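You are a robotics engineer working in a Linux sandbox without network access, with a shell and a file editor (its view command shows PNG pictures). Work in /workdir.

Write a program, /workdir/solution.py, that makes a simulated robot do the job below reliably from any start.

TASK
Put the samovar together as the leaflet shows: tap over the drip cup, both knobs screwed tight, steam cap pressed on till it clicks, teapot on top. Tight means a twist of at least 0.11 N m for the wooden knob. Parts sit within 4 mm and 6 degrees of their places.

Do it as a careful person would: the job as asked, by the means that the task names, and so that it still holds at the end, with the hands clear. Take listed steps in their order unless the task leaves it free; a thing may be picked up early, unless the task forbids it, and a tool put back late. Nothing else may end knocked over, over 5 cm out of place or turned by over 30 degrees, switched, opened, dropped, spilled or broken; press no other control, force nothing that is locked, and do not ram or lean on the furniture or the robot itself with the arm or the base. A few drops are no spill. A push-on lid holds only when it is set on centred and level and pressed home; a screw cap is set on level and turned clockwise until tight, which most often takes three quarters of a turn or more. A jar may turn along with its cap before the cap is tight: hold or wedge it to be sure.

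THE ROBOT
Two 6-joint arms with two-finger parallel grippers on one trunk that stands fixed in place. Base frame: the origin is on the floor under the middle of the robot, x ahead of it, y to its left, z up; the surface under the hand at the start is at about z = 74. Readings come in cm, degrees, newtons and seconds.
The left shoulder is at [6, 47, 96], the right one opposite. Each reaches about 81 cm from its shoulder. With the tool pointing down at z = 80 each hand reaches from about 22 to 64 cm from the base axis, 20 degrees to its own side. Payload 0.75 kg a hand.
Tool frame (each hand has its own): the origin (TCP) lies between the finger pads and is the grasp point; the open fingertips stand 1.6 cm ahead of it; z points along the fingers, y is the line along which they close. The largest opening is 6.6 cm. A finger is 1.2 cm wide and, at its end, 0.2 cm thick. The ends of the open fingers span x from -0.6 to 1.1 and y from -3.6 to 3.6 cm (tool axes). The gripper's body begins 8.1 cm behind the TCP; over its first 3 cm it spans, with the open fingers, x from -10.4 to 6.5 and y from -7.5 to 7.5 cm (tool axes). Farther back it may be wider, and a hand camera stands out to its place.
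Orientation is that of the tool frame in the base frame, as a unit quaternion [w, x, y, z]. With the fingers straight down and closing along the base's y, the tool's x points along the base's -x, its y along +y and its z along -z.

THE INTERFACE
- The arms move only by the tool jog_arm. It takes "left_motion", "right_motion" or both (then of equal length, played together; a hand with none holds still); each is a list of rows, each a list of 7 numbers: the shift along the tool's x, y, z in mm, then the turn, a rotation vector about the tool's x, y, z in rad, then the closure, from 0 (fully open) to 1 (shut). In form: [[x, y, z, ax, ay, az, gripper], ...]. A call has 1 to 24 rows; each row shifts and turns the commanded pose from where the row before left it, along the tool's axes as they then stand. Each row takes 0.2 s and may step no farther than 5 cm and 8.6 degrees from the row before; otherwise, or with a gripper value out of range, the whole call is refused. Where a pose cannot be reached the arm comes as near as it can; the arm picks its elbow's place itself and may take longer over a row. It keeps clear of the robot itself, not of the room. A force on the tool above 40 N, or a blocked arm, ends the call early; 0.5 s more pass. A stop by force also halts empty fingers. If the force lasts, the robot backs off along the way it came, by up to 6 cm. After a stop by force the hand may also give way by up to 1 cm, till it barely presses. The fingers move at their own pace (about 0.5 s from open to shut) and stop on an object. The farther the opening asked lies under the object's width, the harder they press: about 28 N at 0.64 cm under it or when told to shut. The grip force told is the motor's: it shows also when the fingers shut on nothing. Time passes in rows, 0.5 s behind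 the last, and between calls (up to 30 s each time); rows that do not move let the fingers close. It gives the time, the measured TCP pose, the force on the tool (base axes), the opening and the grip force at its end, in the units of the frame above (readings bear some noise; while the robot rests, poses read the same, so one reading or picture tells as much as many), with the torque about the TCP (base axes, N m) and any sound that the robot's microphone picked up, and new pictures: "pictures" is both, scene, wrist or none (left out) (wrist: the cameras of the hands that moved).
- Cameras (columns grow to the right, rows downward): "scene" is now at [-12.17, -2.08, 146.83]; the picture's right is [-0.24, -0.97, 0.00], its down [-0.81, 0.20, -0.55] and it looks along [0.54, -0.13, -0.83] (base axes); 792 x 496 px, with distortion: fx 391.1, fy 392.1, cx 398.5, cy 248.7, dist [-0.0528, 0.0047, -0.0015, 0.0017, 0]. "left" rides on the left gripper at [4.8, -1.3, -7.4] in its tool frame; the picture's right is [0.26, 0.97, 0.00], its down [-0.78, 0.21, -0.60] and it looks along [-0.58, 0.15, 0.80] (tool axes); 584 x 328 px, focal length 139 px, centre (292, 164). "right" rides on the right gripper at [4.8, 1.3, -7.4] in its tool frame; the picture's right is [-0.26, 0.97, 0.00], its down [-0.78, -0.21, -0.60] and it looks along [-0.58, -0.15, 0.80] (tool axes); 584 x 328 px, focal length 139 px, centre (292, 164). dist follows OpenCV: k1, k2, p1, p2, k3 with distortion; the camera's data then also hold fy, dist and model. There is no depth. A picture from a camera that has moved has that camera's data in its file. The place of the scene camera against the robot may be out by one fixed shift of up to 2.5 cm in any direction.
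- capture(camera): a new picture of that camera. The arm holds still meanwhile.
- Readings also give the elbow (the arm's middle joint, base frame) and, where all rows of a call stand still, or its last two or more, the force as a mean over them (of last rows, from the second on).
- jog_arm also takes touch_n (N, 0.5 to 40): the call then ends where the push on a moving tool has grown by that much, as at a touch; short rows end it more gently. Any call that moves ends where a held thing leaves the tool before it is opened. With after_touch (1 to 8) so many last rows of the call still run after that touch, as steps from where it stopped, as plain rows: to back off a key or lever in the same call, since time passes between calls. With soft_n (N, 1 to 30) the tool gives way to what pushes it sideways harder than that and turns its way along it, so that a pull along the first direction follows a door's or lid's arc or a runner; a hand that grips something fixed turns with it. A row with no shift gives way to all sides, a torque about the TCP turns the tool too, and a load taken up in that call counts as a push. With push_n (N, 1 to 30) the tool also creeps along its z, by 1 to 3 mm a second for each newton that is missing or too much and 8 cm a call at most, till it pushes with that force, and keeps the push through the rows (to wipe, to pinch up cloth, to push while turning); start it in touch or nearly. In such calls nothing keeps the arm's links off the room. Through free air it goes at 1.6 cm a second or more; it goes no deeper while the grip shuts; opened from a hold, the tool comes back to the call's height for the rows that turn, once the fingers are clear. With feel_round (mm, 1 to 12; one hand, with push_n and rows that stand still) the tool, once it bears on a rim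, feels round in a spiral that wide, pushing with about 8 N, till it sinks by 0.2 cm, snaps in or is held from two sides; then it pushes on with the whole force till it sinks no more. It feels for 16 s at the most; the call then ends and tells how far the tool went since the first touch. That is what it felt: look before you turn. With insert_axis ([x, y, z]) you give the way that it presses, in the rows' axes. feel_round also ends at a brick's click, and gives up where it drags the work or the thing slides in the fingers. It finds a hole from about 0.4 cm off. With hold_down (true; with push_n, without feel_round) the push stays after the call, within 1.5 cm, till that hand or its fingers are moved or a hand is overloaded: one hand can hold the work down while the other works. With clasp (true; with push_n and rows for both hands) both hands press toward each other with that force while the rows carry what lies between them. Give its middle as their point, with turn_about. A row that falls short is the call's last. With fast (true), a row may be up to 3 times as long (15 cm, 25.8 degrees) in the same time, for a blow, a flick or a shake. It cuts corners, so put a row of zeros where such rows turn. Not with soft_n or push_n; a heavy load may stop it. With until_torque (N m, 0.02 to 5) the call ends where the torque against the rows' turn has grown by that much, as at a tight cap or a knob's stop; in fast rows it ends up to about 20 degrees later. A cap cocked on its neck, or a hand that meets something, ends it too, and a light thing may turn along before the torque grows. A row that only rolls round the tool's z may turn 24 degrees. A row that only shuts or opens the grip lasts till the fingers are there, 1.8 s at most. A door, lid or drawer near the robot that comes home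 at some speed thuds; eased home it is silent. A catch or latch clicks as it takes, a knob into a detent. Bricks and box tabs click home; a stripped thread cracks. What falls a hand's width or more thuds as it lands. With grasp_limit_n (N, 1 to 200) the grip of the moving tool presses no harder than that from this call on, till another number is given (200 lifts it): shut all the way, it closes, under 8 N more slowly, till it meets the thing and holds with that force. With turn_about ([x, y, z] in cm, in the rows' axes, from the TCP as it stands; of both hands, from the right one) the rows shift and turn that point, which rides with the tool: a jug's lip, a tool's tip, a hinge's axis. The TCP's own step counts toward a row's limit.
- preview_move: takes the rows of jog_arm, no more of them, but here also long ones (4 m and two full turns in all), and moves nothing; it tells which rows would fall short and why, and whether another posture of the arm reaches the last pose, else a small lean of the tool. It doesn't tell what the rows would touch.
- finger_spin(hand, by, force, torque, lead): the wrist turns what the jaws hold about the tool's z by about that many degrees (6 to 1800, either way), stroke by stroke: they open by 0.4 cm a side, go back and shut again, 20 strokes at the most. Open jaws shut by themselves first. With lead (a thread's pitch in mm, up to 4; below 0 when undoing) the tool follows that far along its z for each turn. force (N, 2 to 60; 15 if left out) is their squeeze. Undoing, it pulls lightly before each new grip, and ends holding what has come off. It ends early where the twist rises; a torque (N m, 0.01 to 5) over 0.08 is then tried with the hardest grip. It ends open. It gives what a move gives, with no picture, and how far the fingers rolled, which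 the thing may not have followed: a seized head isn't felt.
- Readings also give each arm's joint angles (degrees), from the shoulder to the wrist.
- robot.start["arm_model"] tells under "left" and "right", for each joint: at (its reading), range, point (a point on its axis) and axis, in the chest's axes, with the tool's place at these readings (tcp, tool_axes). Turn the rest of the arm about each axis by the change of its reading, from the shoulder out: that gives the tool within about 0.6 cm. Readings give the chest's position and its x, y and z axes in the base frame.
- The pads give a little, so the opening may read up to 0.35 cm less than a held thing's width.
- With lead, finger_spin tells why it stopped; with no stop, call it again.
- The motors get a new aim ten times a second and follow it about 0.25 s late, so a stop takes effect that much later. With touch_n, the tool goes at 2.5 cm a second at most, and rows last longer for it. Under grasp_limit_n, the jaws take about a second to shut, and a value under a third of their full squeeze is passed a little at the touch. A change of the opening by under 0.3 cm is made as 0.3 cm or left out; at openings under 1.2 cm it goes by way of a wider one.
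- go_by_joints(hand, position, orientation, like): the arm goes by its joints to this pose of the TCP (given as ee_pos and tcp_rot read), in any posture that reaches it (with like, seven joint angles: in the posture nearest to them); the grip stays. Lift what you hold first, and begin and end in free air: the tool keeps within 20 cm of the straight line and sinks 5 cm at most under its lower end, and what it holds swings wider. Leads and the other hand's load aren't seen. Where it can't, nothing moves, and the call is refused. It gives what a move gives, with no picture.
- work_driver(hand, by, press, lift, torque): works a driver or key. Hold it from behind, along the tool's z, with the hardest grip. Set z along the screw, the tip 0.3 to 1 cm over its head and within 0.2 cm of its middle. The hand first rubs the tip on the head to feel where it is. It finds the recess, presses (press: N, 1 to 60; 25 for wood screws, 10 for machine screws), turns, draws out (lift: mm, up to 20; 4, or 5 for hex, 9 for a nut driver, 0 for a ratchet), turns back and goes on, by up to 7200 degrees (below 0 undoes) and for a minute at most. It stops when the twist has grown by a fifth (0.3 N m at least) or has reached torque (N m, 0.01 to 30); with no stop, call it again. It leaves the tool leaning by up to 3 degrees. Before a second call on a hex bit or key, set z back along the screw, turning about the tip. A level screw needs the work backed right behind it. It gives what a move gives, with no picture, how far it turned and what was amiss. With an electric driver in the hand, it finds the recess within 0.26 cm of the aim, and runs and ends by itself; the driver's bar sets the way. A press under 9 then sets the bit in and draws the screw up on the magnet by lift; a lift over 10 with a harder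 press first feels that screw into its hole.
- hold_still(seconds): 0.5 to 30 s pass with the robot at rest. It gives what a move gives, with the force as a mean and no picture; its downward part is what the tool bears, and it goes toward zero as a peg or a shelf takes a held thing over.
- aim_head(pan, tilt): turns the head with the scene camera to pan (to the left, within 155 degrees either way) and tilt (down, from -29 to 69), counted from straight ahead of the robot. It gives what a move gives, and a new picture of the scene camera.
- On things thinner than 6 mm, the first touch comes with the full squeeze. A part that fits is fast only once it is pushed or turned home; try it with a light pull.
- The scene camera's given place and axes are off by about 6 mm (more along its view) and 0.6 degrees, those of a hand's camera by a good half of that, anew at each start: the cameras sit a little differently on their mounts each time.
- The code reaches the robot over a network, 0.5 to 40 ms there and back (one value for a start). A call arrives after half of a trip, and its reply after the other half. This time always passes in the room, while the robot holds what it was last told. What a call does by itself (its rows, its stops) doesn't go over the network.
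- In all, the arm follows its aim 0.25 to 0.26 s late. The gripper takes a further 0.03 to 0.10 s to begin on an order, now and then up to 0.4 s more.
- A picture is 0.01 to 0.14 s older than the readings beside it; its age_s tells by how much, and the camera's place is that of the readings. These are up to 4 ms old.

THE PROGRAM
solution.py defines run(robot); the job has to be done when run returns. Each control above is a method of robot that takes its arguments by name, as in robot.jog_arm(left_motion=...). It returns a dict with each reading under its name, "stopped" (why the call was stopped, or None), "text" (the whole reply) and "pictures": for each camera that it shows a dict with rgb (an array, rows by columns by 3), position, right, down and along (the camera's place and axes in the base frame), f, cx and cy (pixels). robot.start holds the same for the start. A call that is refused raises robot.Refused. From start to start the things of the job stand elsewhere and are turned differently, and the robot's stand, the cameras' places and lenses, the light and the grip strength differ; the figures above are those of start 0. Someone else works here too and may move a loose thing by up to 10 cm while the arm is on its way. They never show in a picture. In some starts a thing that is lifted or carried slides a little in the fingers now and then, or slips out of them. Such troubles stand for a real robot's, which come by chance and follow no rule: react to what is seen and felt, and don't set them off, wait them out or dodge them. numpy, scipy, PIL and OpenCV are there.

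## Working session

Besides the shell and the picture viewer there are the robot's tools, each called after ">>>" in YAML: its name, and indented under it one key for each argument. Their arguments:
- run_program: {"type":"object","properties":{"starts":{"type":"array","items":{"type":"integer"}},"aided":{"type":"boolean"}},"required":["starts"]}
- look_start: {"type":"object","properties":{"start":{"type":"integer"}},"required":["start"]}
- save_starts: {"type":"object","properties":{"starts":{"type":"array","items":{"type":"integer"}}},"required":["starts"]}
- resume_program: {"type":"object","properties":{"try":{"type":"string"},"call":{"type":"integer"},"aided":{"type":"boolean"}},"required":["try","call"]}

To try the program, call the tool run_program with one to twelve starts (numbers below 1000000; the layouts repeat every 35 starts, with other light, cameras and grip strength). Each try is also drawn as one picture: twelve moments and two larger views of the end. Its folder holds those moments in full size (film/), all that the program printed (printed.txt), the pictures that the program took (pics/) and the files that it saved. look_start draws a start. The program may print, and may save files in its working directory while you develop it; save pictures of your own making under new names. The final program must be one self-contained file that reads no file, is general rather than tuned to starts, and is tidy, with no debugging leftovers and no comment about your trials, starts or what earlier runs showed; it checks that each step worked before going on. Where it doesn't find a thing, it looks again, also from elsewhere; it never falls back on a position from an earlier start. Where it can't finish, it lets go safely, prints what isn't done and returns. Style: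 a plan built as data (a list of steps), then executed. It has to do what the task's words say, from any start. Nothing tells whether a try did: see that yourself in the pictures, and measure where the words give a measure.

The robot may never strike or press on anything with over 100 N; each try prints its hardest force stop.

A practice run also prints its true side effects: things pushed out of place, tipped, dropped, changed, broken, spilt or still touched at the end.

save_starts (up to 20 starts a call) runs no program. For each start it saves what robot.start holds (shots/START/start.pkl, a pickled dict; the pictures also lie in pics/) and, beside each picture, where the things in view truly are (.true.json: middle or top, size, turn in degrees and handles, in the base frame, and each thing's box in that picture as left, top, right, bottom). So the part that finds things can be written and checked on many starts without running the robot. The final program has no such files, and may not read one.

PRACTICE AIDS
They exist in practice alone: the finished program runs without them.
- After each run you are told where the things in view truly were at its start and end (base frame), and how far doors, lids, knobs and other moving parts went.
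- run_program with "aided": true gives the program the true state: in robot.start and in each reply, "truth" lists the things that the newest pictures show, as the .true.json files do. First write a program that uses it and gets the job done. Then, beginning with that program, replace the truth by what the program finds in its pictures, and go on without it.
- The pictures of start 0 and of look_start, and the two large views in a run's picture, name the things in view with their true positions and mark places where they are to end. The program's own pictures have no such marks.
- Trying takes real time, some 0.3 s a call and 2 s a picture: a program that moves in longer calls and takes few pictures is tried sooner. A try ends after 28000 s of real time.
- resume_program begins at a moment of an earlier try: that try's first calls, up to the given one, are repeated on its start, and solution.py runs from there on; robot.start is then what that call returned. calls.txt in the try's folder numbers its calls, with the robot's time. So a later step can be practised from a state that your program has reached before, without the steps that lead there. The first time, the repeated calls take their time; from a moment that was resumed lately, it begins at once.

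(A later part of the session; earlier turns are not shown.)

```bash
cd /workdir/dev; cat src/80_rig.py src/82_survey.py
```

```text
# ---------------------------------------------------------------- rig

PARKED = {hand: solve(hand, shift(26, SHOULDERS[hand][1], 109) @ DOWN) for hand in HANDS}
MODEL_ERROR = spread(.035, .05, .3, .3)
SLIPPED, PUSHED = spread(.6, .6, 6, 6), spread(2, .03, .2, 8)
SHOWN, FAINT = .45, .35  # the shares of its marks from which a part counts as seen, at once or where no other pose fits better
SMALL = 4.  # the radius under which a picture tells little of a part in the hand or on its seat


class Rig:
    """The robot's arms and cameras, and what they have shown so far."""

    def __init__(self, robot):
        self.robot, self.belief, self.reply = robot, Belief(), robot.start
        self.known, self.fastened, self.handled, self.snaps = [], [], set(), 0
        self.twins, self.last_seats, self.toppled = {}, {}, dict.fromkeys(PARTS, False)
        for hand in HANDS:
            self.belief.read(hand, read_joints(robot.start, hand))
            mount = inv(read_pose(robot.start, hand)) @ Picture(robot.start['pictures'][hand]).pose
            self.belief.enter(hand + ' camera', mount, spread(.3, .35, .25, .25), hand)
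        self.arms = {hand: Arm(hand, self.call, self.belief) for hand in HANDS}

    def call(self, control, **arguments):
        try:
            self.reply = getattr(self.robot, control)(**arguments)
        except self.robot.Refused as refusal:
            raise Trouble(f'a move was refused: {refusal}') from None
        self.snaps += any(sound in (self.reply.get('heard') or '') for sound in ('snap', 'click'))
        for hand in HANDS:
            self.belief.read(hand, read_joints(self.reply, hand))
        record(self, control, arguments)  #dev
        return self.reply

    def enter(self, name, offset, doubt, parent=None):
        self.belief.enter(name, offset, doubt, parent)
        self.known = [other for other in PARTS if other in self.known or other == name]

    def things(self, without=()):
        return [(PARTS[name].shape, self.belief.pose(name)) for name in self.known if name not in without]

    def play(self, name, slide, swing):
        """The covariance of a held part's slip between the pads, by so many cm and degrees."""
        pads = self.belief.pose(self.belief.parents[name]) @ shift(PAD)
        x, y, z = pads[:3, :3].T
        swinging = one_way(np.cross(y, self.belief.pose(name)[:3, 3] - pads[:3, 3]), y) * np.radians(swing) ** 2
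        return one_way(x * slide, 0, 0, 0) + one_way(z * slide, 0, 0, 0) + swinging

    def picture(self, source):
        """A new picture of the scene camera or of a hand's, with the robot itself masked."""
        shot = self.robot.capture(camera=source)
        record_shot(self, shot)  #dev
        picture = Picture(shot['pictures'][source], self.belief.pose(source + ' camera'))
        picture.camera = source + ' camera'
        if source in HANDS:
            for hull, side in itertools.product(FINGER_HULLS, (1, -1)):
                corners = apply(self.arms[source].tool, (np.array(hull) + Y * self.reply[source + '_width'] / 2) * [1, side, 1])
                cv2.fillConvexPoly(picture.free, cv2.convexHull(np.clip(picture.project(corners), -3e3, 3e3).astype(np.int32)), 0)
            picture.free = cv2.erode(picture.free, np.ones((5, 5)))
            picture.free[285:] = 0
        hide_platform(picture)
        balls = [ball for hand in HANDS if hand != source for ball in zip(*arm_balls(hand, self.arms[hand].joints, hand_balls(WIDEST)))]
        return covered(picture, [(Shape(0, [], [(0, 0, radius, -radius, radius)]), shift(middle)) for middle, radius in balls])

    def calibrate(self, hand, data):
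        """Learn where a hand's camera sits from a picture of its open fingers."""
        picture = Picture(data)
        picture.camera = hand + ' camera'
        self.spot(picture, hand, finger_shape(hand), needed=.6)

    def spot(self, picture, name, shape, starts=None, needed=SHOWN, slack=np.zeros((6, 6))):
        """Fit a thing from the best of starts, or near where it is believed; slack is the covariance of an unnoticed move.

        Returns the share of its marks that show, and learns from the fit if that is over needed. None: it is out of view.
        """
        picture.pose, prior = self.belief.pose(picture.camera), self.belief.pose(name)
        screens = self.things([name])
        count = len(placed_marks(picture, shape, prior, screens)[0])
        if count < 18:
            return None
        doubt = self.belief.relation(name, picture.camera)[1]
        loose = 3 * (doubt + slack) + 4 * MODEL_ERROR
        fits = [refine(picture, shape, start, prior, loose, screens)
                for start in starts or likely_poses(picture, shape, prior, doubt + slack, screens)]
        pose, information, share, seen = max(fits, key=lambda fit: fit[2] * min(fit[3], count))
        error = MODEL_ERROR + one_way((prior - picture.pose)[:3, 3] * (.003 + .025 / shape.radius), 0, 0, 0)
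        if shape is KEY:
            error = error + spin(prior, 5)
        if shape in (URN, LID, TEAPOT) and seen:
            looks, screens, turned, plain = self.find_turn(picture, name, pose, loose)
            angle = turn_from(prior, turned)
            jumped = abs(angle) > 1.5 + 2.5 * np.degrees(np.sqrt(doubt[5, 5]))
            if not plain or jumped and not fits_better(picture, looks, turned, turned @ turn(Z, -angle), screens):
                if plain: say('    JUMP REFUSED', name, angle)  #dev
                turned, error = pose, error + spin(prior, 50)
            elif jumped:
                slack = slack + spin(prior, angle)
                loose = 3 * (doubt + slack) + 4 * MODEL_ERROR
            say('    turn', name, plain, f'{turn_from(prior, turned):.1f}')  #dev
            pose, information, share, seen = refine(picture, looks, turned, prior, loose, screens, ROUNDS[2:])
        step = between(prior, pose)
        surprise = step @ inv(loose) @ step
        trace_spot(self, picture, picture.camera, name, shape, screens, pose, step, share, seen, count, surprise, share > needed and seen > .6 * count and surprise < 12)  #dev
        if seen < .6 * count or surprise > 12:
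            return 0.
        if share > needed:
            blur = inv(np.eye(6) + information @ error)
            if slack.any():
                self.belief.loosen(name, slack)
            self.belief.learn(name, picture.camera, blur @ information, blur @ (information + inv(loose)) @ step)
        return share

    def find_turn(self, picture, name, pose, doubt):
        """For a nearly round part: the shape to fit, what may hide it, its pose as best turned, and whether plainly so."""
        shape = PARTS[name].shape
        if shape is not LID:
            return shape, self.things([name]), *best_fitted_turn(picture, shape, pose, self.things([name]))
        knobs = [knob for knob in self.fastened if STEPS[knob].finish == 'screw']
        studs, screens = [STEPS[knob].seat[:2] for knob in knobs], self.things([name, *knobs])
        turned, plain = best_turn(picture, lid_pins(studs), pose, np.clip(80 * np.sqrt(doubt[5, 5]), 16, 50), screens)
        if plain:
            return lid_pins(studs, LID_RINGS.edges), screens, turned, True
        return LID_RINGS, self.things([name]), pose, False

    def weigh_twin(self, picture, name):
        """Gather evidence on whether a part on the table stands as believed or the other way round."""
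        shape, pose = PARTS[name].shape, self.belief.pose(name)
        picture.pose, poses = self.belief.pose(picture.camera), [pose, swung(shape, pose, 180)]
        if shape is LID:
            poses[1] = best_turn(picture, lid_pins(), poses[1], 165, self.things([name]))[0]
        fits = [refine(picture, shape, start, start, spread(.5, .1, 1, 3), self.things([name]))[2:] for start in poses]
        if max(share for share, _ in fits) > .45:
            self.twins[name] += evidence(*fits[0]) - evidence(*fits[1])
            say('    twin', name, self.twins[name])  #dev
        if self.twins[name] < 0:
            self.belief.enter(name, poses[1], spread(.5, .03, .2, 4))
            self.twins[name] *= -1
        if self.twins[name] > 40:
            del self.twins[name]

    def find(self, picture, name, middle=(50, 0), span=66):
        """Search a picture for a part on the table, and take it up into the belief."""
        part, picture.pose = PARTS[name], self.belief.pose(picture.camera)
        self.known = [other for other in self.known if other != name]
        say('   find', name)  #dev
        rests = part.rests + part.falls * (name in self.handled)
        others = self.things([name, *self.belief.riders(name)])
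        others += [(PARTS[lost].shape, self.belief.pose(STEPS[lost].onto) @ seat) for lost, seat in self.last_seats.items()]
        found = locate(covered(picture, others), tones(picture), part, rests, middle, span)
        if found:
            fitted, resting = found
            faceless = part.turns == ANY_TURN and on_end(resting)
            self.toppled[name] = part.turns == ONE_WAY and not on_end(resting)
            self.enter(name, resting, spread(2, .03, .2, .1 if faceless else 8))
            self.spot(picture, name, part.shape, [fitted], needed=.3)
            if part.turns == ONE_WAY or lean(resting) > 45 and part.shape is not CAP:
                self.twins[name] = 0.
                self.weigh_twin(picture, name)
        return bool(found)

    def gone(self, picture, name, share):
        """Whether a part on the table is plainly not where it was believed."""
        shape, pose, others = PARTS[name].shape, self.belief.pose(name), self.things([name])
        if shape is FOOT and share < .1 and 'urn' not in self.belief.riders(name):
            if len(placed_marks(picture, shape, pose, others)[0]) > 60:
                return True
        return share <= SHOWN and vanished(covered(picture, others), tones(picture), shape, pose)

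    def study(self, picture):
        """Learn from all parts in a picture; tells for each the share of its marks that show where it was believed."""
        eye, zoom = picture.pose[:3, 3], picture.focal[0] / 139
        reach = {name: norm(self.belief.pose(name)[:3, 3] - eye) / zoom for name in self.known}
        order = sorted(self.known, key=lambda name: reach[name] / PARTS[name].shape.radius ** .5)
        shares = {name: self.spot(picture, name, PARTS[name].shape) for name in order if reach[name] < 25 + 5 * PARTS[name].shape.radius}
        for name, share in shares.items():
            if share is None or self.belief.parents[name]:
                continue
            if self.gone(picture, name, share):
                say('VANISHED', name)  #dev
                shares[name] = float(self.find(picture, name, self.belief.pose(name)[:2, 3], 14))
            elif name in self.twins:
                self.weigh_twin(picture, name)
        return shares

    def look(self, source, name=None):
        """Learn from a new picture; tells whether the named part shows where it was believed or nearby. None: it is out of view."""
        picture = self.picture(source)
        share = self.study(picture).get(name)
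        if share is None:
            return None
        if share > SHOWN or name not in self.known:
            return bool(share > SHOWN)
        shape, parent = PARTS[name].shape, self.belief.parents[name]
        if parent in HANDS:
            moved = self.spot_slipped(picture, name, share)
        elif parent and shape.radius < SMALL and share > FAINT:
            return True
        else:
            slack = PUSHED if not parent else spin(self.belief.pose(name), 15) if shape is KEY else SLIPPED
            moved = (self.spot(picture, name, shape, needed=.55, slack=slack) or 0) > .55
        if moved or (shape.radius > SMALL or not parent) and (self.spot(picture, name, shape, needed=FAINT) or 0) > FAINT:
            return True
        return not parent and self.find(picture, name, self.belief.pose(name)[:2, 3], 14)

    def spot_slipped(self, picture, name, share):
        """Whether a held part shows better than by this share once it is taken to have slid or swung between the pads."""
        shape, pose, pads = PARTS[name].shape, self.belief.pose(name), self.belief.pose(self.belief.parents[name]) @ shift(PAD)
        slides = np.array([shift(x, 0, z) for x, z in itertools.product((-.5, 0, .5), repeat=2)])
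        guesses, needed = [(shape, slides, .4, 2)], .58
        if shape is CAP:
            guesses += [(CAP_BEFORE_BRASS, slides[[4]], .1, 1), (CAP_BEFORE_BRASS, slides, .4, 2)]
        if shape.radius > SMALL:
            guesses, needed = [(shape, np.vstack([slides, turn(Y, range(-44, 45, 4))]), .4, 16)], max(share + .08, .4)
        return any((self.spot(picture, name, looks, list(pads @ slips @ inv(pads) @ pose), needed, self.play(name, slide, swing)) or 0) > needed
                   for looks, slips, slide, swing in guesses)

    def watch(self, hand, name, creep):
        """Look at a held part, which may have crept by about so much in the fingers. False: a big one does not show."""
        self.belief.loosen(name, self.play(name, creep, 10 * creep))
        return self.look(hand, name) is not False or PARTS[name].shape.radius < SMALL or bool(self.look('scene', name))
# ---------------------------------------------------------------- survey

# Places of the tool, pointing down, and the headings in which the left hand looks from them; the right one
# takes their mirror images. The second lot serves only while a part is missing.
VANTAGES = [[(31, 22, 100, -90), (40, 32, 101, 0)], [(32, 16, 100, 90), (50, 22, 102, -100), (44, 20, 102, 120), (28, 4, 101, 0)]]
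RESTING_ARM = Shape(50, [], [(0, 0, 17, 0, 50)])


class Surveyor(Rig):
    """Moves the arms through free air, and finds the parts and the table's edges."""

    def __init__(self, robot):
        super().__init__(robot)
        self.table = np.zeros((0, 2))

    def missing(self):
        return [name for name in PARTS if name not in self.known and name != 'leaflet']

    def need_all(self):
        """Insist that no part is missing, for the hand might run into it."""
        if self.missing():
            raise Trouble('not in sight: ' + ', '.join(self.missing()))

    def park(self, hand):
        if abs(self.arms[hand].joints - PARKED[hand]).max() > 5:
            self.go_alone(hand, PARKED[hand])

    def overlook(self, name=None):
        """Look with the head, with both arms out of its view."""
        for hand in HANDS:
            self.park(hand)
        return self.look('scene', name)

    def go(self, hand, joints):
        """Bring an arm to these readings on a clear path, with the other arm parked."""
        other = HANDS[hand == 'left']
        self.park(other)
        self.go_alone(hand, joints, [(RESTING_ARM, shift(20, SHOULDERS[other][1], 100))])

    def go_alone(self, hand, joints, extra=()):
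        arm, balls, errors = self.arms[hand], hand_balls(self.reply[hand + '_width']), self.belief.flaws[hand][LASTING]
        held = [name for name in self.belief.riders(hand) if name in self.known]
        for name in held:
            own = shape_balls(PARTS[name].shape)
            balls = np.vstack([balls, np.c_[apply(inv(arm.tool) @ self.belief.pose(name), own[:, :3]), own[:, 3]]])
        route = Route(hand, arm.joints + errors, joints + errors, balls, arm.load, self.things(held) + list(extra))
        way = held and route.safe_way(lambda tools: self.risk(held[0], tools)) or route.short_way()
        if not way:
            raise Trouble(f'no clear path for the {hand} arm')
        arm.travel([stretch - errors for stretch in way])

    def table_margins(self, points):
        """How far inside the table's edges, and ahead of the platform, each set of points lies."""
        margins = points[..., 0].min(-1) - PLATFORM_FRONT
        for corner, (x, y) in zip(self.table, unit(np.roll(self.table, -1, 0) - self.table)):
            margins = np.minimum(margins, (points @ [-y, x, 0]).min(-1) - corner @ [-y, x])
        return margins

    def risk(self, name, tools):
        """How bad a fall of the held part would be from each tool pose: from high up, near the table's edge, onto something."""
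        shape, places = PARTS[name].shape, (tools @ self.belief.offsets[name])[..., None, :3, 3]
        heights = (places[..., 0, 2] - TABLE).clip(0)
        onto_things = clearance(places * [1, 1, 0] + Z * (TABLE + 2), np.array([min(shape.radius, 8)]), self.things([name]), False) < 1
        return 1 + heights / 4 + 8 * np.exp(-self.table_margins(places).clip(-5) / (4 + heights / 3)) + 2 * onto_things

    def wake(self):
        """Bring the arms out of the head's view, and turn it to the table."""
        for hand in HANDS:
            self.calibrate(hand, self.robot.start['pictures'][hand])
            self.arms[hand].jump(PARKED[hand])
        head = Picture(self.call('aim_head', pan=0, tilt=50)['pictures']['scene'])
        self.belief.enter('scene camera', head.pose, spread(1.3, 1.3, .6, .6))

    def note_leaflet(self, picture):
        picture.pose = self.belief.pose(picture.camera)
        pose = locate_leaflet(picture, tones(picture))
        if pose is not None:
            self.enter('leaflet', pose, spread(1, .1, .1, 2))

    def note_table(self, picture, reach):
        picture.pose = self.belief.pose(picture.camera)
        points = np.vstack([self.table, table_points(picture, tones(picture), reach)])
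        self.table = cv2.convexHull(points.astype(np.float32))[:, 0].astype(float)

    def scan(self, picture):
        self.study(picture)
        for name in self.missing():
            self.find(picture, name)

    def survey(self):
        """Look with the head, then with the hands, till every part is found; one that was left on its seat may still be there."""
        first = not len(self.table)
        if first:
            self.wake()
        for hand in HANDS:
            self.park(hand)
        pictures = [self.picture('scene')]
        if first:
            self.note_leaflet(pictures[0])
        self.scan(pictures[0])
        for places, hand in itertools.product(VANTAGES, HANDS):
            side = np.sign(SHOULDERS[hand][1])
            for x, y, z, yaw in places:
                joints = solve(hand, shift(x, y * side, z) @ turn(Z, yaw * side) @ DOWN)
                wanted = self.missing() or first and places is VANTAGES[0]
                if wanted and clearance(*arm_balls(hand, joints, hand_balls(WIDEST)), self.things()) > 3:
                    self.go(hand, joints)
                    pictures.append(self.picture(hand))
                    self.scan(pictures[-1])
                    self.note_table(pictures[-1], 1.7)
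        if first:
            self.note_leaflet(pictures[0])
            self.note_table(pictures[0], 2.1)
        for name in self.missing():
            if name in self.last_seats:
                print(f'The {name} shows nowhere else, so it is taken to be on its seat.')
                self.enter(name, self.last_seats[name], spread(.6, .05, 1, 6), STEPS[name].onto)
        self.need_all()
```

```bash
cd /workdir/dev; cat g.sh; ls ../runs | tail -n 14; grep -n "LEG teapot" ../runs/062_start295/say.txt; tail -n 110 ../runs/062_start295/say.txt | cut -c1-220
```

```text
#!/bin/bash
# g.sh RUN a b [spot regex] [exclude regex]: compact log between calls a and b
f=$(ls -d /workdir/runs/$1*|head -1)/say.txt
awk -v a=$2 -v b=$3 -v sp="${4:-NOPE}" -v ex="${5:-inch|dip |pins|locate|  find|twin|TURN|sprang|  drag |opened|  width|SOUND|  press}" '{n=substr($1,2)+0} n>=a&&n<=b{ if ($2=="spot") {if ($0~sp) print} else if ($0!~ex) print}' $f | sed 's/\[ */[/g; s/  */ /g; s/ \]/]/g; s/true-fit/tf/; s/belief-err/be/; s/TRUE z \[[^]]*\]/T/' | cut -c1-${W:-175}
061_start283
061_start284
062_start285
062_start286
062_start287
062_start288
062_start289
062_start290
062_start291
062_start292
062_start293
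062_start294
062_start295
062_start296
1432:[988] LEG teapot right cost 0.8 True [ 38. -45.  74.] -> [29.  2. 98.] yaw 96 lean 1 tilt 20
1510:[1032] LEG teapot lid right cost 1.4 True [ 40. -57.  74.] -> [ 29.   2. 106.] yaw -69 lean 1 tilt 30
[1004]   safe way True
[1007]     turn teapot True -0.3
[1007]     spot teapot      ok  d16 sh0.73 n143/144 sur0.1 [ 0.   -0.    0.01] [-0.1 -0.1 -0.2] true-fit [-0.27  0.16 -0.04] yaw -0 tilt 0
[1007]     turn ring lid True -0.4
[1007]     spot ring lid    ok  d26 sh0.67 n116/54 sur0.3 [0.07 0.   0.05] [ 0.2 -0.  -0.4] true-fit [-0.39  0.08 -0.03] yaw 0 tilt 0
[1007]     spot second knob ok  d25 sh0.58 n49/49 sur0.2 [ 0.   -0.03 -0.04] [ 0.  0. -0.] true-fit [-0.31  0.06  0.07] yaw 166 tilt 0
[1009]     turn teapot True -0.1
[1009]     spot teapot      ok  d16 sh0.72 n144/144 sur0.0 [-0.01 -0.    0.  ] [-0.1 -0.  -0. ] true-fit [-0.3   0.14  0.  ] yaw -0 tilt 0
[1009]     turn ring lid True -0.4
[1009]     spot ring lid    ok  d25 sh0.67 n118/54 sur0.2 [ 0.03  0.01 -0.  ] [ 0.2  0.1 -0.1] true-fit [-0.35  0.07  0.02] yaw -0 tilt 0
[1009]     spot second knob ok  d23 sh0.54 n50/49 sur0.1 [ 0.01 -0.03 -0.03] [0. 0. 0.] true-fit [-0.32  0.06  0.07] yaw 166 tilt 0
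[1010]   settled [ 0.03 -0.03  1.68  0.53 -0.33 -0.03] TRUE z [100.0, 108.1] c [28.4, 2.4, 104.0] tilt 1 yaw 96.0 belief-err [ 0.3  -0.13 -0.02]
[1011]       dip 0.2 0.36 F -3.31
[1012]       dip 0.4 0.36 F -3.36
[1013]       dip 0.6 0.67 F -4.1
[1014]       dip 0.8 0.65 F -1.23
[1015]       dip 1.0 0.86 F -2.73
[1016]       dip 1.2 1.07 F -2.32
[1016]   poke [0. 0.] True [ 0.05  0.11  0.61 -0.47  0.02  0.02] TRUE z [98.9, 107.0] c [28.5, 2.6, 102.9] tilt 1 yaw 96.0 belief-err [ 0.21 -0.19  0.01]
[1016]   sunk 0.69
[1017]     turn teapot True -0.0
[1017]     spot teapot      ok  d16 sh0.71 n143/144 sur0.0 [-0.  0.  0.] [-0.  -0.1 -0. ] true-fit [-0.21  0.19 -0.01] yaw -0 tilt 1
[1017]     turn ring lid True -0.4
[1017]     spot ring lid    ok  d23 sh0.63 n117/50 sur0.2 [-0.01  0.02 -0.01] [ 0.3  0.  -0. ] true-fit [-0.32  0.06  0.02] yaw -0 tilt 0
[1017]     spot second knob ok  d22 sh0.53 n50/50 sur0.3 [ 0.02 -0.   -0.09] [-0.1 -0.   0. ] true-fit [-0.33  0.03  0.13] yaw 166 tilt 0
[1018]       inch [-0.05 -0.1  -0.36  0.5   0.01 -0.03] want [ 0.   -0.25  1.04  0.   -0.6   0.17] got [-0.06 -0.03  0.3  -0.   -0.11  0.41]
[1019]       inch [-0.07 -0.03 -0.22  0.55 -0.15  0.41] want [ 0.06 -0.29  0.88  0.   -0.61 -0.19] got [ 0.19 -0.57  1.53 -0.1  -1.07 -0.11]
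[1020]       inch [ 0.08 -0.01  0.08  0.52  0.02  0.05] want [-0.08  0.   -0.11  0.    0.    0.  ] got [-0.18  0.01 -0.33  0.03  0.19 -0.32]
[1021]       inch [-0.09  0.04 -0.1   0.46  0.12 -0.05] want [0.1  0.09 0.   0.   0.   0.23] got [ 0.03  0.11 -0.3  -0.16  0.06  0.22]
[1022]       inch [-0.16 -0.03 -0.18  0.35  0.25  0.16] want [0.   0.   0.25 0.28 0.   0.  ] got [-0.02 -0.03  0.19  0.15 -0.01 -0.04]
[1023]       inch [-0.08  0.01 -0.09  0.44  0.07  0.11] want [0.08 0.   0.09 0.   0.   0.09] got [ 0.   -0.03  0.34 -0.04 -0.05  0.  ]
[1024]       inch [-0.06  0.12  0.08  0.69  0.01  0.11] want [ 0.1   0.   -0.18  0.    0.    0.11] got [ 0.16  0.01 -0.79 -0.01  0.61  0.17]
[1025]       inch [ 0.08  0.05 -0.33  0.5   0.03  0.18] want [-0.06  0.    0.63  0.   -0.65  0.  ] got [-0.02 -0.01  0.79  0.02 -0.71 -0.05]
[1025]   settled [-0.06 -0.01  0.18 -0.57 -0.01 -0.08] TRUE z [98.5, 106.5] c [28.4, 2.5, 102.5] tilt 1 yaw 96.0 belief-err [ 0.21 -0.21 -0.02]
[1025]   down [-0.06 -0.01  0.18 -0.57 -0.01 -0.08]
[1027]   opened [-0.06 -0.08  0.01 -0.2  -0.46  0.26]
[1029]     turn teapot True 0.2
[1029]     spot teapot      ok  d20 sh0.69 n174/171 sur0.1 [-0.01 -0.03 -0.05] [0.7 0.1 0.1] true-fit [-0.2   0.14 -0.13] yaw -0 tilt 0
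[1029]     turn ring lid False -0.0
[1029]     spot ring lid    ok  d26 sh0.92 n47/46 sur0.2 [-0.01 -0.01  0.09] [ 0.1  0.  -0. ] true-fit [-0.32  0.09 -0.07] yaw -0 tilt 0
[1029]     spot second knob ok  d25 sh0.48 n40/39 sur0.1 [-0.   -0.02 -0.03] [ 0.  0. -0.] true-fit [-0.31  0.05  0.07] yaw 166 tilt 0
[1029]   placed teapot [-0.07 -0.03  0.12  0.06  0.09  0.06] TRUE z [98.4, 106.3] c [28.4, 2.4, 102.3] tilt 0 yaw 96.0 belief-err [ 0.2  -0.13  0.13]
[1029]   yaw doubt teapot 1.8687651773661937
[1032]     spot foot        ok  d83 sh0.93 n47/47 sur0.4 [-0.03 -0.02 -0.02] [ 0.  -0.2  0.1] true-fit [-0.22 -0.01  0.04] yaw -1 tilt 0
[1032]     turn urn True 0.3
[1032]     spot urn         ok  d78 sh0.84 n48/48 sur1.2 [ 0.03  0.   -0.15] [ 0.1 -0.   0.1] true-fit [-0.35  0.02  0.15] yaw -0 tilt 0
[1032]     turn teapot True -0.1
[1032]     spot teapot      ok  d62 sh0.78 n204/205 sur1.9 [-0.13  0.07  0.09] [ 0.1 -0.6  0.2] true-fit [-0.07  0.06 -0.22] yaw -0 tilt 0
[1032]     turn ring lid True 0.8
[1032]     spot ring lid    ok  d68 sh0.65 n306/147 sur0.2 [ 0.02  0.01 -0.01] [-0.   0.   0.3] true-fit [-0.34  0.07  0.03] yaw -1 tilt 0
[1032]     spot key block   ok  d88 sh0.99 n27/27 sur0.0 [ 0. -0.  0.] [ 0.  0. -0.] true-fit [-0.22  0.03 -0.02] yaw 180 tilt 0
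[1032]     spot first knob  ok  d67 sh0.66 n60/60 sur0.3 [-0.02  0.   -0.05] [-0.  -0.1  0. ] true-fit [-0.31  0.02  0.07] yaw 162 tilt 0
[1032]     spot second knob ok  d67 sh0.69 n60/60 sur0.1 [ 0.02  0.02 -0.01] [-0. -0.  0.] true-fit [-0.33  0.01  0.04] yaw 166 tilt 0
[1032]     spot teapot lid  ok  d105 sh0.65 n59/59 sur0.0 [ 0.01  0.01 -0.  ] [-0. -0.  0.] true-fit [-0.67 -0.17 -0.1 ] yaw 171 tilt 0
[1032]   misfit teapot [ 0.03  0.07  0.06 -0.2  -0.07  0.15] TRUE z [98.4, 106.3] c [28.4, 2.4, 102.3] tilt 0 yaw 96.0 belief-err [ 0.19 -0.08  0.06]
[1032]   aside 0.05718202172248428
[1032] STEP teapot lid t 1601.4
[1032] LEG teapot lid right cost 1.4 True [ 40. -57.  74.] -> [ 29.   2. 106.] yaw -69 lean 1 tilt 30
[1035]     spot teapot lid  ok  d18 sh0.83 n32/32 sur1.9 [-0.01 -0.16  0.25] [-0.2 -0.  -0. ] true-fit [-0.65  0.   -0.35] yaw 171 tilt 0
[1037]     spot teapot lid  ok  d15 sh0.95 n27/29 sur1.8 [ 0.03 -0.03  0.26] [-0. -0. -0.] true-fit [-0.69 -0.12 -0.36] yaw 171 tilt 0
[1038]   pick teapot lid right miss [ 0.06  0.04 -0.11  0.   -0.   -0.  ] [-17.71  40.95  91.11   0.9   80.49  -0.56] TRUE z [74.0, 77.3] c [39.4, -57.6, 75.6] tilt 0 yaw 171.0 belief-err [0.66 0.15 0.11]
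[1040]   width 1.34
[1043]     spot teapot lid  ok  d12 sh0.99 n24/24 sur0.4 [ 0.   -0.02  0.16] [-0.2  0.2 -0. ] true-fit [-0.73 -0.27 -0.19] yaw 171 tilt 0
[1043]   in hand [ 0.02  0.01 -0.01 -0.13  0.1  -0.05] TRUE z [76.7, 80.1] c [39.4, -57.8, 78.4] tilt 0 yaw 171.0 belief-err [0.72 0.27 0.07]
[1043]   safe way True
[1046]     spot teapot lid  ok  d13 sh0.51 n22/23 sur1.7 [ 0.03 -0.27 -0.05] [-0.7 -0.1  0. ] true-fit [-0.43  0.46 -0.09] yaw 172 tilt 0
[1046]     turn teapot True 0.2
[1046]     spot teapot      ok  d23 sh0.76 n68/71 sur0.2 [0.07 0.02 0.07] [ 0.1 -0.3  0.2] true-fit [-0.28  0.06 -0.09] yaw -0 tilt 0
[1046]     turn ring lid False 0.0
[1046]     spot ring lid    ok  d30 sh0.79 n44/46 sur1.1 [-0.13 -0.11 -0.04] [-0.2  0.2  0. ] true-fit [-0.2   0.2   0.06] yaw -0 tilt 0
[1048]     spot teapot lid  ok  d13 sh0.49 n22/22 sur0.2 [ 0.01 -0.03 -0.06] [-0.  -0.1  0. ] true-fit [-0.42  0.37 -0.13] yaw 172 tilt 1
[1048]     turn teapot True 0.0
[1048]     spot teapot      ok  d21 sh0.74 n74/75 sur0.3 [0.07 0.05 0.02] [ 0.1 -0.2  0. ] true-fit [-0.32  0.02 -0.04] yaw -0 tilt 0
[1048]     turn ring lid False 0.0
[1048]     spot ring lid    ok  d28 sh0.84 n39/40 sur0.5 [-0.07 -0.06 -0.04] [-0.1  0.1  0. ] true-fit [-0.26  0.15  0.05] yaw -0 tilt 0
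[1050]       inch [-0.06 -0.04  0.05 -0.04  0.06 -0.13] want [ 0.   -0.15  0.14  0.    0.    0.17] got [-0.01 -0.21  0.11 -0.03 -0.05  0.41]
[1050]   settled [-0.01 -0.11  1.17  0.68 -0.3  -0.26] TRUE z [106.6, 110.0] c [28.3, 2.6, 108.3] tilt 1 yaw 103.0 belief-err [ 0.43 -0.38  0.18]
[1051]       dip 0.2 0.39 F -0.89
[1052]       dip 0.4 0.40 F 0.76
[1053]       dip 0.6 0.41 F 2.96
[1054]       dip 0.8 0.42 F 3.22
[1055]       dip 1.0 0.47 F 4.34
[1056]       dip 1.2 1.00 F 2.07
[1056]   poke [0. 0.] True [ 0.1   0.15  0.16 -0.08  0.39 -0.6 ] TRUE z [105.6, 109.0] c [28.4, 2.9, 107.3] tilt 1 yaw 105.0 belief-err [ 0.43 -0.42  0.17]
[1056]   sunk 0.44
[1056]   down [ 0.1   0.15  0.16 -0.08  0.39 -0.6 ]
[1058]   opened [ 0.05  0.25  0.02  0.89  0.34 -0.3 ]
[1060]     turn teapot True 0.9
[1060]     spot teapot      ok  d24 sh0.59 n108/97 sur3.6 [0.1  0.31 0.22] [ 0.5 -0.3  0.7] true-fit [-0.36  0.14 -0.23] yaw -0 tilt 0
[1060]     spot teapot lid  BAD d16 sh0.36 n22/23 sur0.5 [ 0.02 -0.16 -0.02] [ 0. -0. -0.] true-fit [-0.39  0.69 -0.09] yaw 174 tilt 0
[1060]     turn ring lid False 0.0
[1060]     spot ring lid    ok  d30 sh0.78 n53/54 sur6.8 [-0.22 -0.32 -0.06] [-0.5  0.4  0. ] true-fit [-0.11  0.4   0.08] yaw -0 tilt 0
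[1060]   placed teapot lid [ 0.03  0.03  0.01 -0.02  0.07 -0.79] TRUE z [105.6, 108.9] c [28.4, 2.9, 107.2] tilt 0 yaw 105.0 belief-err [ 0.41 -0.49  0.1 ]
[1060]   yaw doubt teapot lid 1.8380153971693869
[1060]   misfit teapot lid [   0.03   -0.03    0.01    0.      0.1  -164.93] TRUE z [105.6, 108.9] c [28.4, 2.9, 107.2] tilt 0 yaw 105.0 belief-err [ 0.41 -0.49  0.1 ]
[1060]   aside 0.024915964430314283
[1060]   yaw doubt teapot 1.8360154327383538
[1063]     spot foot        ok  d83 sh0.93 n47/47 sur0.3 [-0.03 -0.01 -0.01] [ 0.  -0.1  0.1] true-fit [-0.22  0.    0.04] yaw -1 tilt 0
[1063]     turn urn True 0.1
[1063]     spot urn         ok  d78 sh0.84 n48/48 sur1.1 [ 0.03  0.   -0.14] [ 0.1 -0.   0. ] true-fit [-0.34  0.03  0.14] yaw -0 tilt 0
[1063]     turn teapot True -0.2
[1063]     spot teapot      ok  d62 sh0.67 n132/132 sur9.0 [-0.04  0.23 -0.  ] [-0.8 -0.2  0.1] true-fit [-0.27  0.17  0.01] yaw 0 tilt 0
[1063]     turn ring lid True 0.8
[1063]     spot ring lid    ok  d68 sh0.65 n305/146 sur0.2 [ 0.02  0.01 -0.01] [0.  0.  0.2] true-fit [-0.34  0.08  0.02] yaw -1 tilt 0
[1063]     spot teapot lid  ok  d57 sh0.77 n59/58 sur2.3 [0.03 0.27 0.04] [ 0.  -0.2 -0. ] true-fit [-0.41  0.15 -0.12] yaw 9 tilt 0
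[1063]     spot key block   ok  d88 sh0.99 n27/27 sur0.0 [0. 0. 0.] [-0.  0. -0.] true-fit [-0.22  0.04 -0.02] yaw 180 tilt 0
[1063]     spot first knob  ok  d67 sh0.66 n60/60 sur0.2 [-0.02 -0.   -0.04] [ 0.  -0.1  0. ] true-fit [-0.31  0.04  0.06] yaw 162 tilt 0
[1063]     spot second knob ok  d67 sh0.69 n60/60 sur0.0 [ 0.01  0.01 -0.01] [ 0. -0.  0.] true-fit [-0.33  0.03  0.04] yaw 166 tilt 0
[1063]   misfit teapot [ 0.17 -0.05 -0.02 -0.12  0.21 -0.14] TRUE z [98.4, 106.3] c [28.4, 2.8, 102.3] tilt 0 yaw 97.0 belief-err [ 0.3  -0.33 -0.03]
[1063]   aside 0.17323775640915134
```

```bash
cd /workdir/dev; cat src/60_belief.py; cat /tmp/bash_jobs.1000/935acbddd5ec/rc; wc -l /tmp/p0 /tmp/p1
```

```text
# ---------------------------------------------------------------- belief

# An arm's flaws: lasting and passing joint errors (degrees), give under its own weight and
# under a newton of load, and errors of its mount and links.
FLAWS = np.r_[1, 1, 1, 1.8, 1.8, 2.2, .12, .12, .12, .2, .2, .2, .1, .1, .4, .015, .02, .08, .12, .12, .12, .15, .12, .12]
LASTING, PASSING, GIVE, BUILD = slice(0, 6), slice(6, 12), slice(12, 18), slice(18, 24)


class Belief:
    """A Kalman filter over the arms' flaws and the poses of things, each of which may ride on another."""

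    def __init__(self):
        self.doubt = np.zeros((0, 0))
        self.slots, self.parents, self.offsets, self.joints = {}, {}, {}, {}
        self.flaws = {hand: np.zeros(len(FLAWS)) for hand in HANDS}
        self.loads = dict.fromkeys(HANDS, 0.)
        for hand in HANDS:
            self.reserve(hand, np.diag(FLAWS ** 2))

    def reserve(self, name, doubt):
        if name not in self.slots:
            self.slots[name] = slice(len(self.doubt), len(self.doubt) + len(doubt))
            self.doubt = np.pad(self.doubt, (0, len(doubt)))
        slot = self.slots[name]
        self.doubt[slot] = self.doubt[:, slot] = 0
        self.doubt[slot, slot] = doubt

    def enter(self, name, offset, doubt, parent=None):
        self.reserve(name, doubt)
        self.parents[name], self.offsets[name] = parent, offset

    def swap(self, name, other):
        for table in (self.slots, self.parents, self.offsets):
            table[name], table[other] = table[other], table[name]

    def riders(self, name):
        """All that rides on a thing, and on that in turn."""
        return [rider for child, parent in self.parents.items() if parent == name for rider in [child, *self.riders(child)]]

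    def loosen(self, name, doubt):
        """Allow for a move of a thing, whose covariance is given in base axes."""
        axes = np.kron(np.eye(2), self.pose(self.parents[name])[:3, :3])
        self.doubt[self.slots[name], self.slots[name]] += axes.T @ doubt @ axes

    def read(self, hand, joints):
        """Take new joint readings; the passing errors fade with the way gone."""
        way = abs(joints - self.joints.get(hand, joints))
        kept = np.exp(-(way + way.mean()) / 25)
        rows = np.arange(len(self.doubt))[self.slots[hand]][PASSING]
        self.doubt[rows] *= kept[:, None]
        self.doubt[:, rows] *= kept
        self.doubt[rows, rows] += (1 - kept ** 2) * FLAWS[PASSING] ** 2
        self.flaws[hand][PASSING] *= kept
        self.joints[hand] = joints

    def tool(self, hand, joints):
        """The true pose of the tool at these readings, and its nudge for each flaw."""
        flaws = self.flaws[hand]
        frames = chain(hand, joints + flaws[LASTING] + flaws[PASSING])
        turns, lever = jacobian(frames), frames[-1][:3, 3] - SHOULDERS[hand]
        give = (turns * -turns[2] / [1, .3, .3, 1, .15, 1])[:, [1, 2, 4]]
        give = np.hstack([give, give * self.loads[hand]])
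        build = np.zeros((6, 6))
        build[:3] = np.c_[np.eye(3), np.radians(np.cross(X, lever)), frames[1][:3, 2], frames[2][:3, 2]]
        build[3, 3] = np.radians(1)
        return nudge(frames[-1], give @ flaws[GIVE] + build @ flaws[BUILD]), np.hstack([turns, turns, give, build])

    def readings_for(self, hand, tool):
        """The joint readings at which the tool truly has this pose."""
        errors, wanted = self.flaws[hand][LASTING] + self.flaws[hand][PASSING], tool
        for _ in range(3):
            joints = solve(hand, wanted) - errors
            wanted = nudge(chain(hand, joints + errors)[-1], between(self.tool(hand, joints)[0], tool))
        return joints

    def pose(self, name):
        if name is None:
            return np.eye(4)
        if name in HANDS:
            return self.tool(name, self.joints[name])[0]
        return self.pose(self.parents[name]) @ self.offsets[name]

    def slopes(self, name, origin):
        """How the state's errors move a thing, as a nudge about origin."""
        if name is None:
            return np.zeros((6, len(self.doubt)))
        if name in HANDS:
            out, (pose, own) = self.slopes(None, origin), self.tool(name, self.joints[name])
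        else:
            parent = self.pose(self.parents[name])
            out, pose = self.slopes(self.parents[name], origin), parent @ self.offsets[name]
            own = np.kron(np.eye(2), parent[:3, :3])
        out[:, self.slots[name]] += np.vstack([own[:3] + np.cross(own[3:].T, origin - pose[:3, 3]).T, own[3:]])
        return out

    def relation(self, name, other):
        """The slopes of a thing's pose against another's, and its doubt."""
        origin = self.pose(name)[:3, 3]
        slopes = self.slopes(name, origin) - self.slopes(other, origin)
        return slopes, slopes @ self.doubt @ slopes.T

    def turn_doubt(self, name, other):
        """By how many degrees a thing's heading against another's is in doubt."""
        return np.degrees(np.sqrt(self.relation(name, other)[1][5, 5]))

    def hang(self, name, parent):
        """Let a thing ride on another from now on."""
        frame, change = self.pose(parent), np.eye(len(self.doubt))
        change[self.slots[name]] = np.kron(np.eye(2), frame[:3, :3].T) @ self.relation(name, parent)[0]
        self.doubt = change @ self.doubt @ change.T
        self.offsets[name], self.parents[name] = inv(frame) @ self.pose(name), parent

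    def learn(self, name, other, information, pull):
        """Take a measurement of a thing against another, as its information and that times the nudge found."""
        slopes, doubt = self.relation(name, other)
        gain = self.doubt @ slopes.T @ inv(np.eye(6) + information @ doubt)
        self.doubt = self.doubt - gain @ information @ slopes @ self.doubt
        self.doubt = (self.doubt + self.doubt.T) / 2
        change = gain @ pull
        for hand in HANDS:
            self.flaws[hand] += change[self.slots[hand]]
        for thing, offset in self.offsets.items():
            self.offsets[thing] = nudge(offset, change[self.slots[thing]])

    def gauge(self, name, other, point, way, by, error):
        """Take it as known, within error, that a point of a thing lies farther along a way than believed."""
        slopes = np.r_[way, np.cross(point - self.pose(name)[:3, 3], way)] / error
        self.learn(name, other, np.outer(slopes, slopes), slopes * by / error)

    def align(self, name, other, pose, error):
        """Take it as known, within error (degrees), that a thing is turned about its own axis as in this pose."""
        information = one_way(0, 0, 0, pose[:3, 2] / np.radians(error))
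        self.learn(name, other, information, information @ between(self.pose(name), pose))

    def pin(self, name, other, pose, doubt):
        """Take it as known, within doubt, that a thing has this pose while the other is where it is believed."""
        self.learn(name, other, inv(doubt), inv(doubt) @ between(self.pose(name), pose))
  32 /tmp/p0
  32 /tmp/p1
  64 totalcat: /tmp/bash_jobs.1000/935acbddd5ec/rc: No such file or directory
```

```bash
cd /workdir/dev; cat src/75_grips.py; grep -n "CROWN\|TEAPOT" src/50_parts.py | head -20
```

```text
# ---------------------------------------------------------------- grips

Grips = namedtuple('Grips', 'tools width opening rise load drawback')
ANY_TURN, ONE_WAY, UPRIGHT = tuple(range(0, 360, 15)), (0,), shift(0, 0, TABLE)
FLATS = ANY_TURN[1::2]  # the round parts have twelve sides, and keep their turn only in a grip on two of these
NO_LIFTING = 99.  # the load of a grip that serves only to slide or turn a part
# turns: those that leave the part as it was; rests: the ways in which it may be laid out; falls: those in which it may land
Part = namedtuple('Part', 'shape tone turns grips rests falls', defaults=[[UPRIGHT], []])


def either_way(*angles):
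    return sorted({sign * angle for angle in angles for sign in (1, -1)})


def grips(shape, places, width, opening, azimuths=ONE_WAY, tilts=(0, 10, 20, 30, 40, 48, 54), load=0., pad=PAD, drawback=0., headroom=3.5):
    """Tool poses in a part's frame that put the pads on both sides of a place, along its y, and clear the part."""
    tools = np.array([turn(Z, azimuth) @ place @ turn(Y, tilt) @ DOWN @ shift(-pad)
                      for place in places for azimuth in azimuths for tilt in either_way(*tilts)])
    balls = hand_balls(opening)
    tools = tools[clearance(apply(tools, balls[:, :3]), balls[:, 3], [(shape, np.eye(4))], False) > .02]
    return Grips(tools, width, opening, shape.height - places[0][2, 3] + headroom, load, drawback)


def across(shape, z, width, opening, **options):
    return grips(shape, [shift(0, 0, z)], width, opening, **options)


def on_wall(shape, radius, z, width, opening, **options):
    return grips(shape, [shift(0, radius, z), shift(0, -radius, z)], width, opening, **options)


def by_ends(shape, length, opening, **options):
    return grips(shape, shift(0, 0, length / 2) @ turn(X, (90, -90)), length, opening, tilts=(0,), **options)


def lying(height, axis, tilt):
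    return shift(0, 0, TABLE + height) @ turn(axis, tilt)


def on_belly(height, tilt, rolls):
    return list(lying(height, Y, tilt) @ turn(Z, rolls))


ALL_ROUND = (0, 15, 35, 45, 55, 70, 90, 110, 125, 135, 143)
KNOB_PART = Part(KNOB, 'brown', ANY_TURN, [
    across(KNOB, 2.3, 2.5, 4.4, tilts=ALL_ROUND, pad=PAD * Z), by_ends(KNOB, 3.6, 5.4, pad=.9 * Z)],
    rests=[UPRIGHT, lying(1.26, Y, 92)])
KEY_BY_FACES = across(KEY, 4.6, .54, 3., tilts=(0, 10, 20, 30, 40, 48, 54, 75))
KEY_PART = Part(KEY, 'brass', (0, 180), [
    KEY_BY_FACES, across(KEY, 4.5, 3.2, 5., azimuths=(90,), tilts=(48, 54, 100), pad=np.array([.3, 0, 1.25]), drawback=4.)],
    falls=[lying(1.35, X, 99.5), lying(.44, Y, 75)])
CAP_PART = Part(CAP, 'brass', ANY_TURN, [
    across(CAP, 1.2, 1.9, 3.8, tilts=(0, 10, 20, 30, 40, 48, 54, 70, 90, 110)),
    across(CAP, 1., 1.9, 3.8, tilts=(135, 143), pad=np.array([.15, 0, 1.])),
    by_ends(CAP, 2.1, 3.8, pad=np.array([.15, 0, 1.]), drawback=2.)],
    falls=[lying(.94, Y, 89), lying(1.79, Y, 135.5), lying(2.1, Y, 180)])
URN_PART = Part(URN, 'brass', ONE_WAY, [
    across(URN, 15.8, 4.8, WIDEST, azimuths=FLATS, load=6.8),
    across(URN, 17.2, 4.8, WIDEST, azimuths=FLATS, tilts=(0, 15, 30), load=NO_LIFTING)],
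    falls=on_belly(2.2, 42.7, (22.5, -22.5, -67.5, -112.5, -157.5, 157.5)))
TEAPOT_PART = Part(TEAPOT, 'white', ONE_WAY, [
    across(TEAPOT, 7.8, 5.45, WIDEST, azimuths=FLATS, load=1.5),
    across(TEAPOT, 7.7, 5.45, WIDEST, azimuths=either_way(59, 90, 126), tilts=(20, 30, 40, 48, 56, 70, 78, 85),
           load=1.5, drawback=6., headroom=5.)],
    falls=on_belly(2.7, 67, either_way(54, 90, 126)) + on_belly(5.5, 106, either_way(65)))
PARTS = {
    'leaflet': Part(LEAFLET, 'white', ONE_WAY, []),
    'urn': URN_PART,
    'foot': Part(FOOT, 'brass', ONE_WAY, [on_wall(FOOT, 3.9, 5.1, .6, 2.6, azimuths=FLATS, load=3.),
                                          on_wall(FOOT, 3.9, 5.8, .6, 2.6, azimuths=FLATS, load=3., drawback=2.),
                                          grips(FOOT, shift(CUP, 2.5) @ turn(Z, FLATS), 5.2, WIDEST, load=1., drawback=5.5)]),
    'ring lid': Part(LID, 'brass', ONE_WAY, [across(LID, 2.25, 5.8, WIDEST, azimuths=FLATS, load=2., headroom=5.)]),
    'teapot': TEAPOT_PART,
    'crown': Part(CROWN, 'brass', ANY_TURN, [on_wall(CROWN, 4.15, 4.3, .25, 2., load=.8)]),
    'key block': Part(BLOCK, 'wood', (0, 180), []),
    'grate': Part(GRATE, 'black', ANY_TURN, [across(GRATE, 1.7, 1.2, 3., load=.8)]),
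    'teapot lid': Part(TEAPOT_LID, 'white', ANY_TURN, [across(TEAPOT_LID, 2.5, 1.56, 3.4)]),
    'ash pan': Part(PAN, 'steel', ANY_TURN, [across(PAN, 1.4, 1.1, 2.4, tilts=(0, 8, 16)), across(PAN, 1.3, 5.2, WIDEST)]),
    'tap key': KEY_PART,
    'first knob': KNOB_PART,
    'second knob': KNOB_PART,
    'steam cap': CAP_PART,
}
116:CROWN = Shape(
120:TEAPOT = Shape(
125:TEAPOT_LID = Shape(
```

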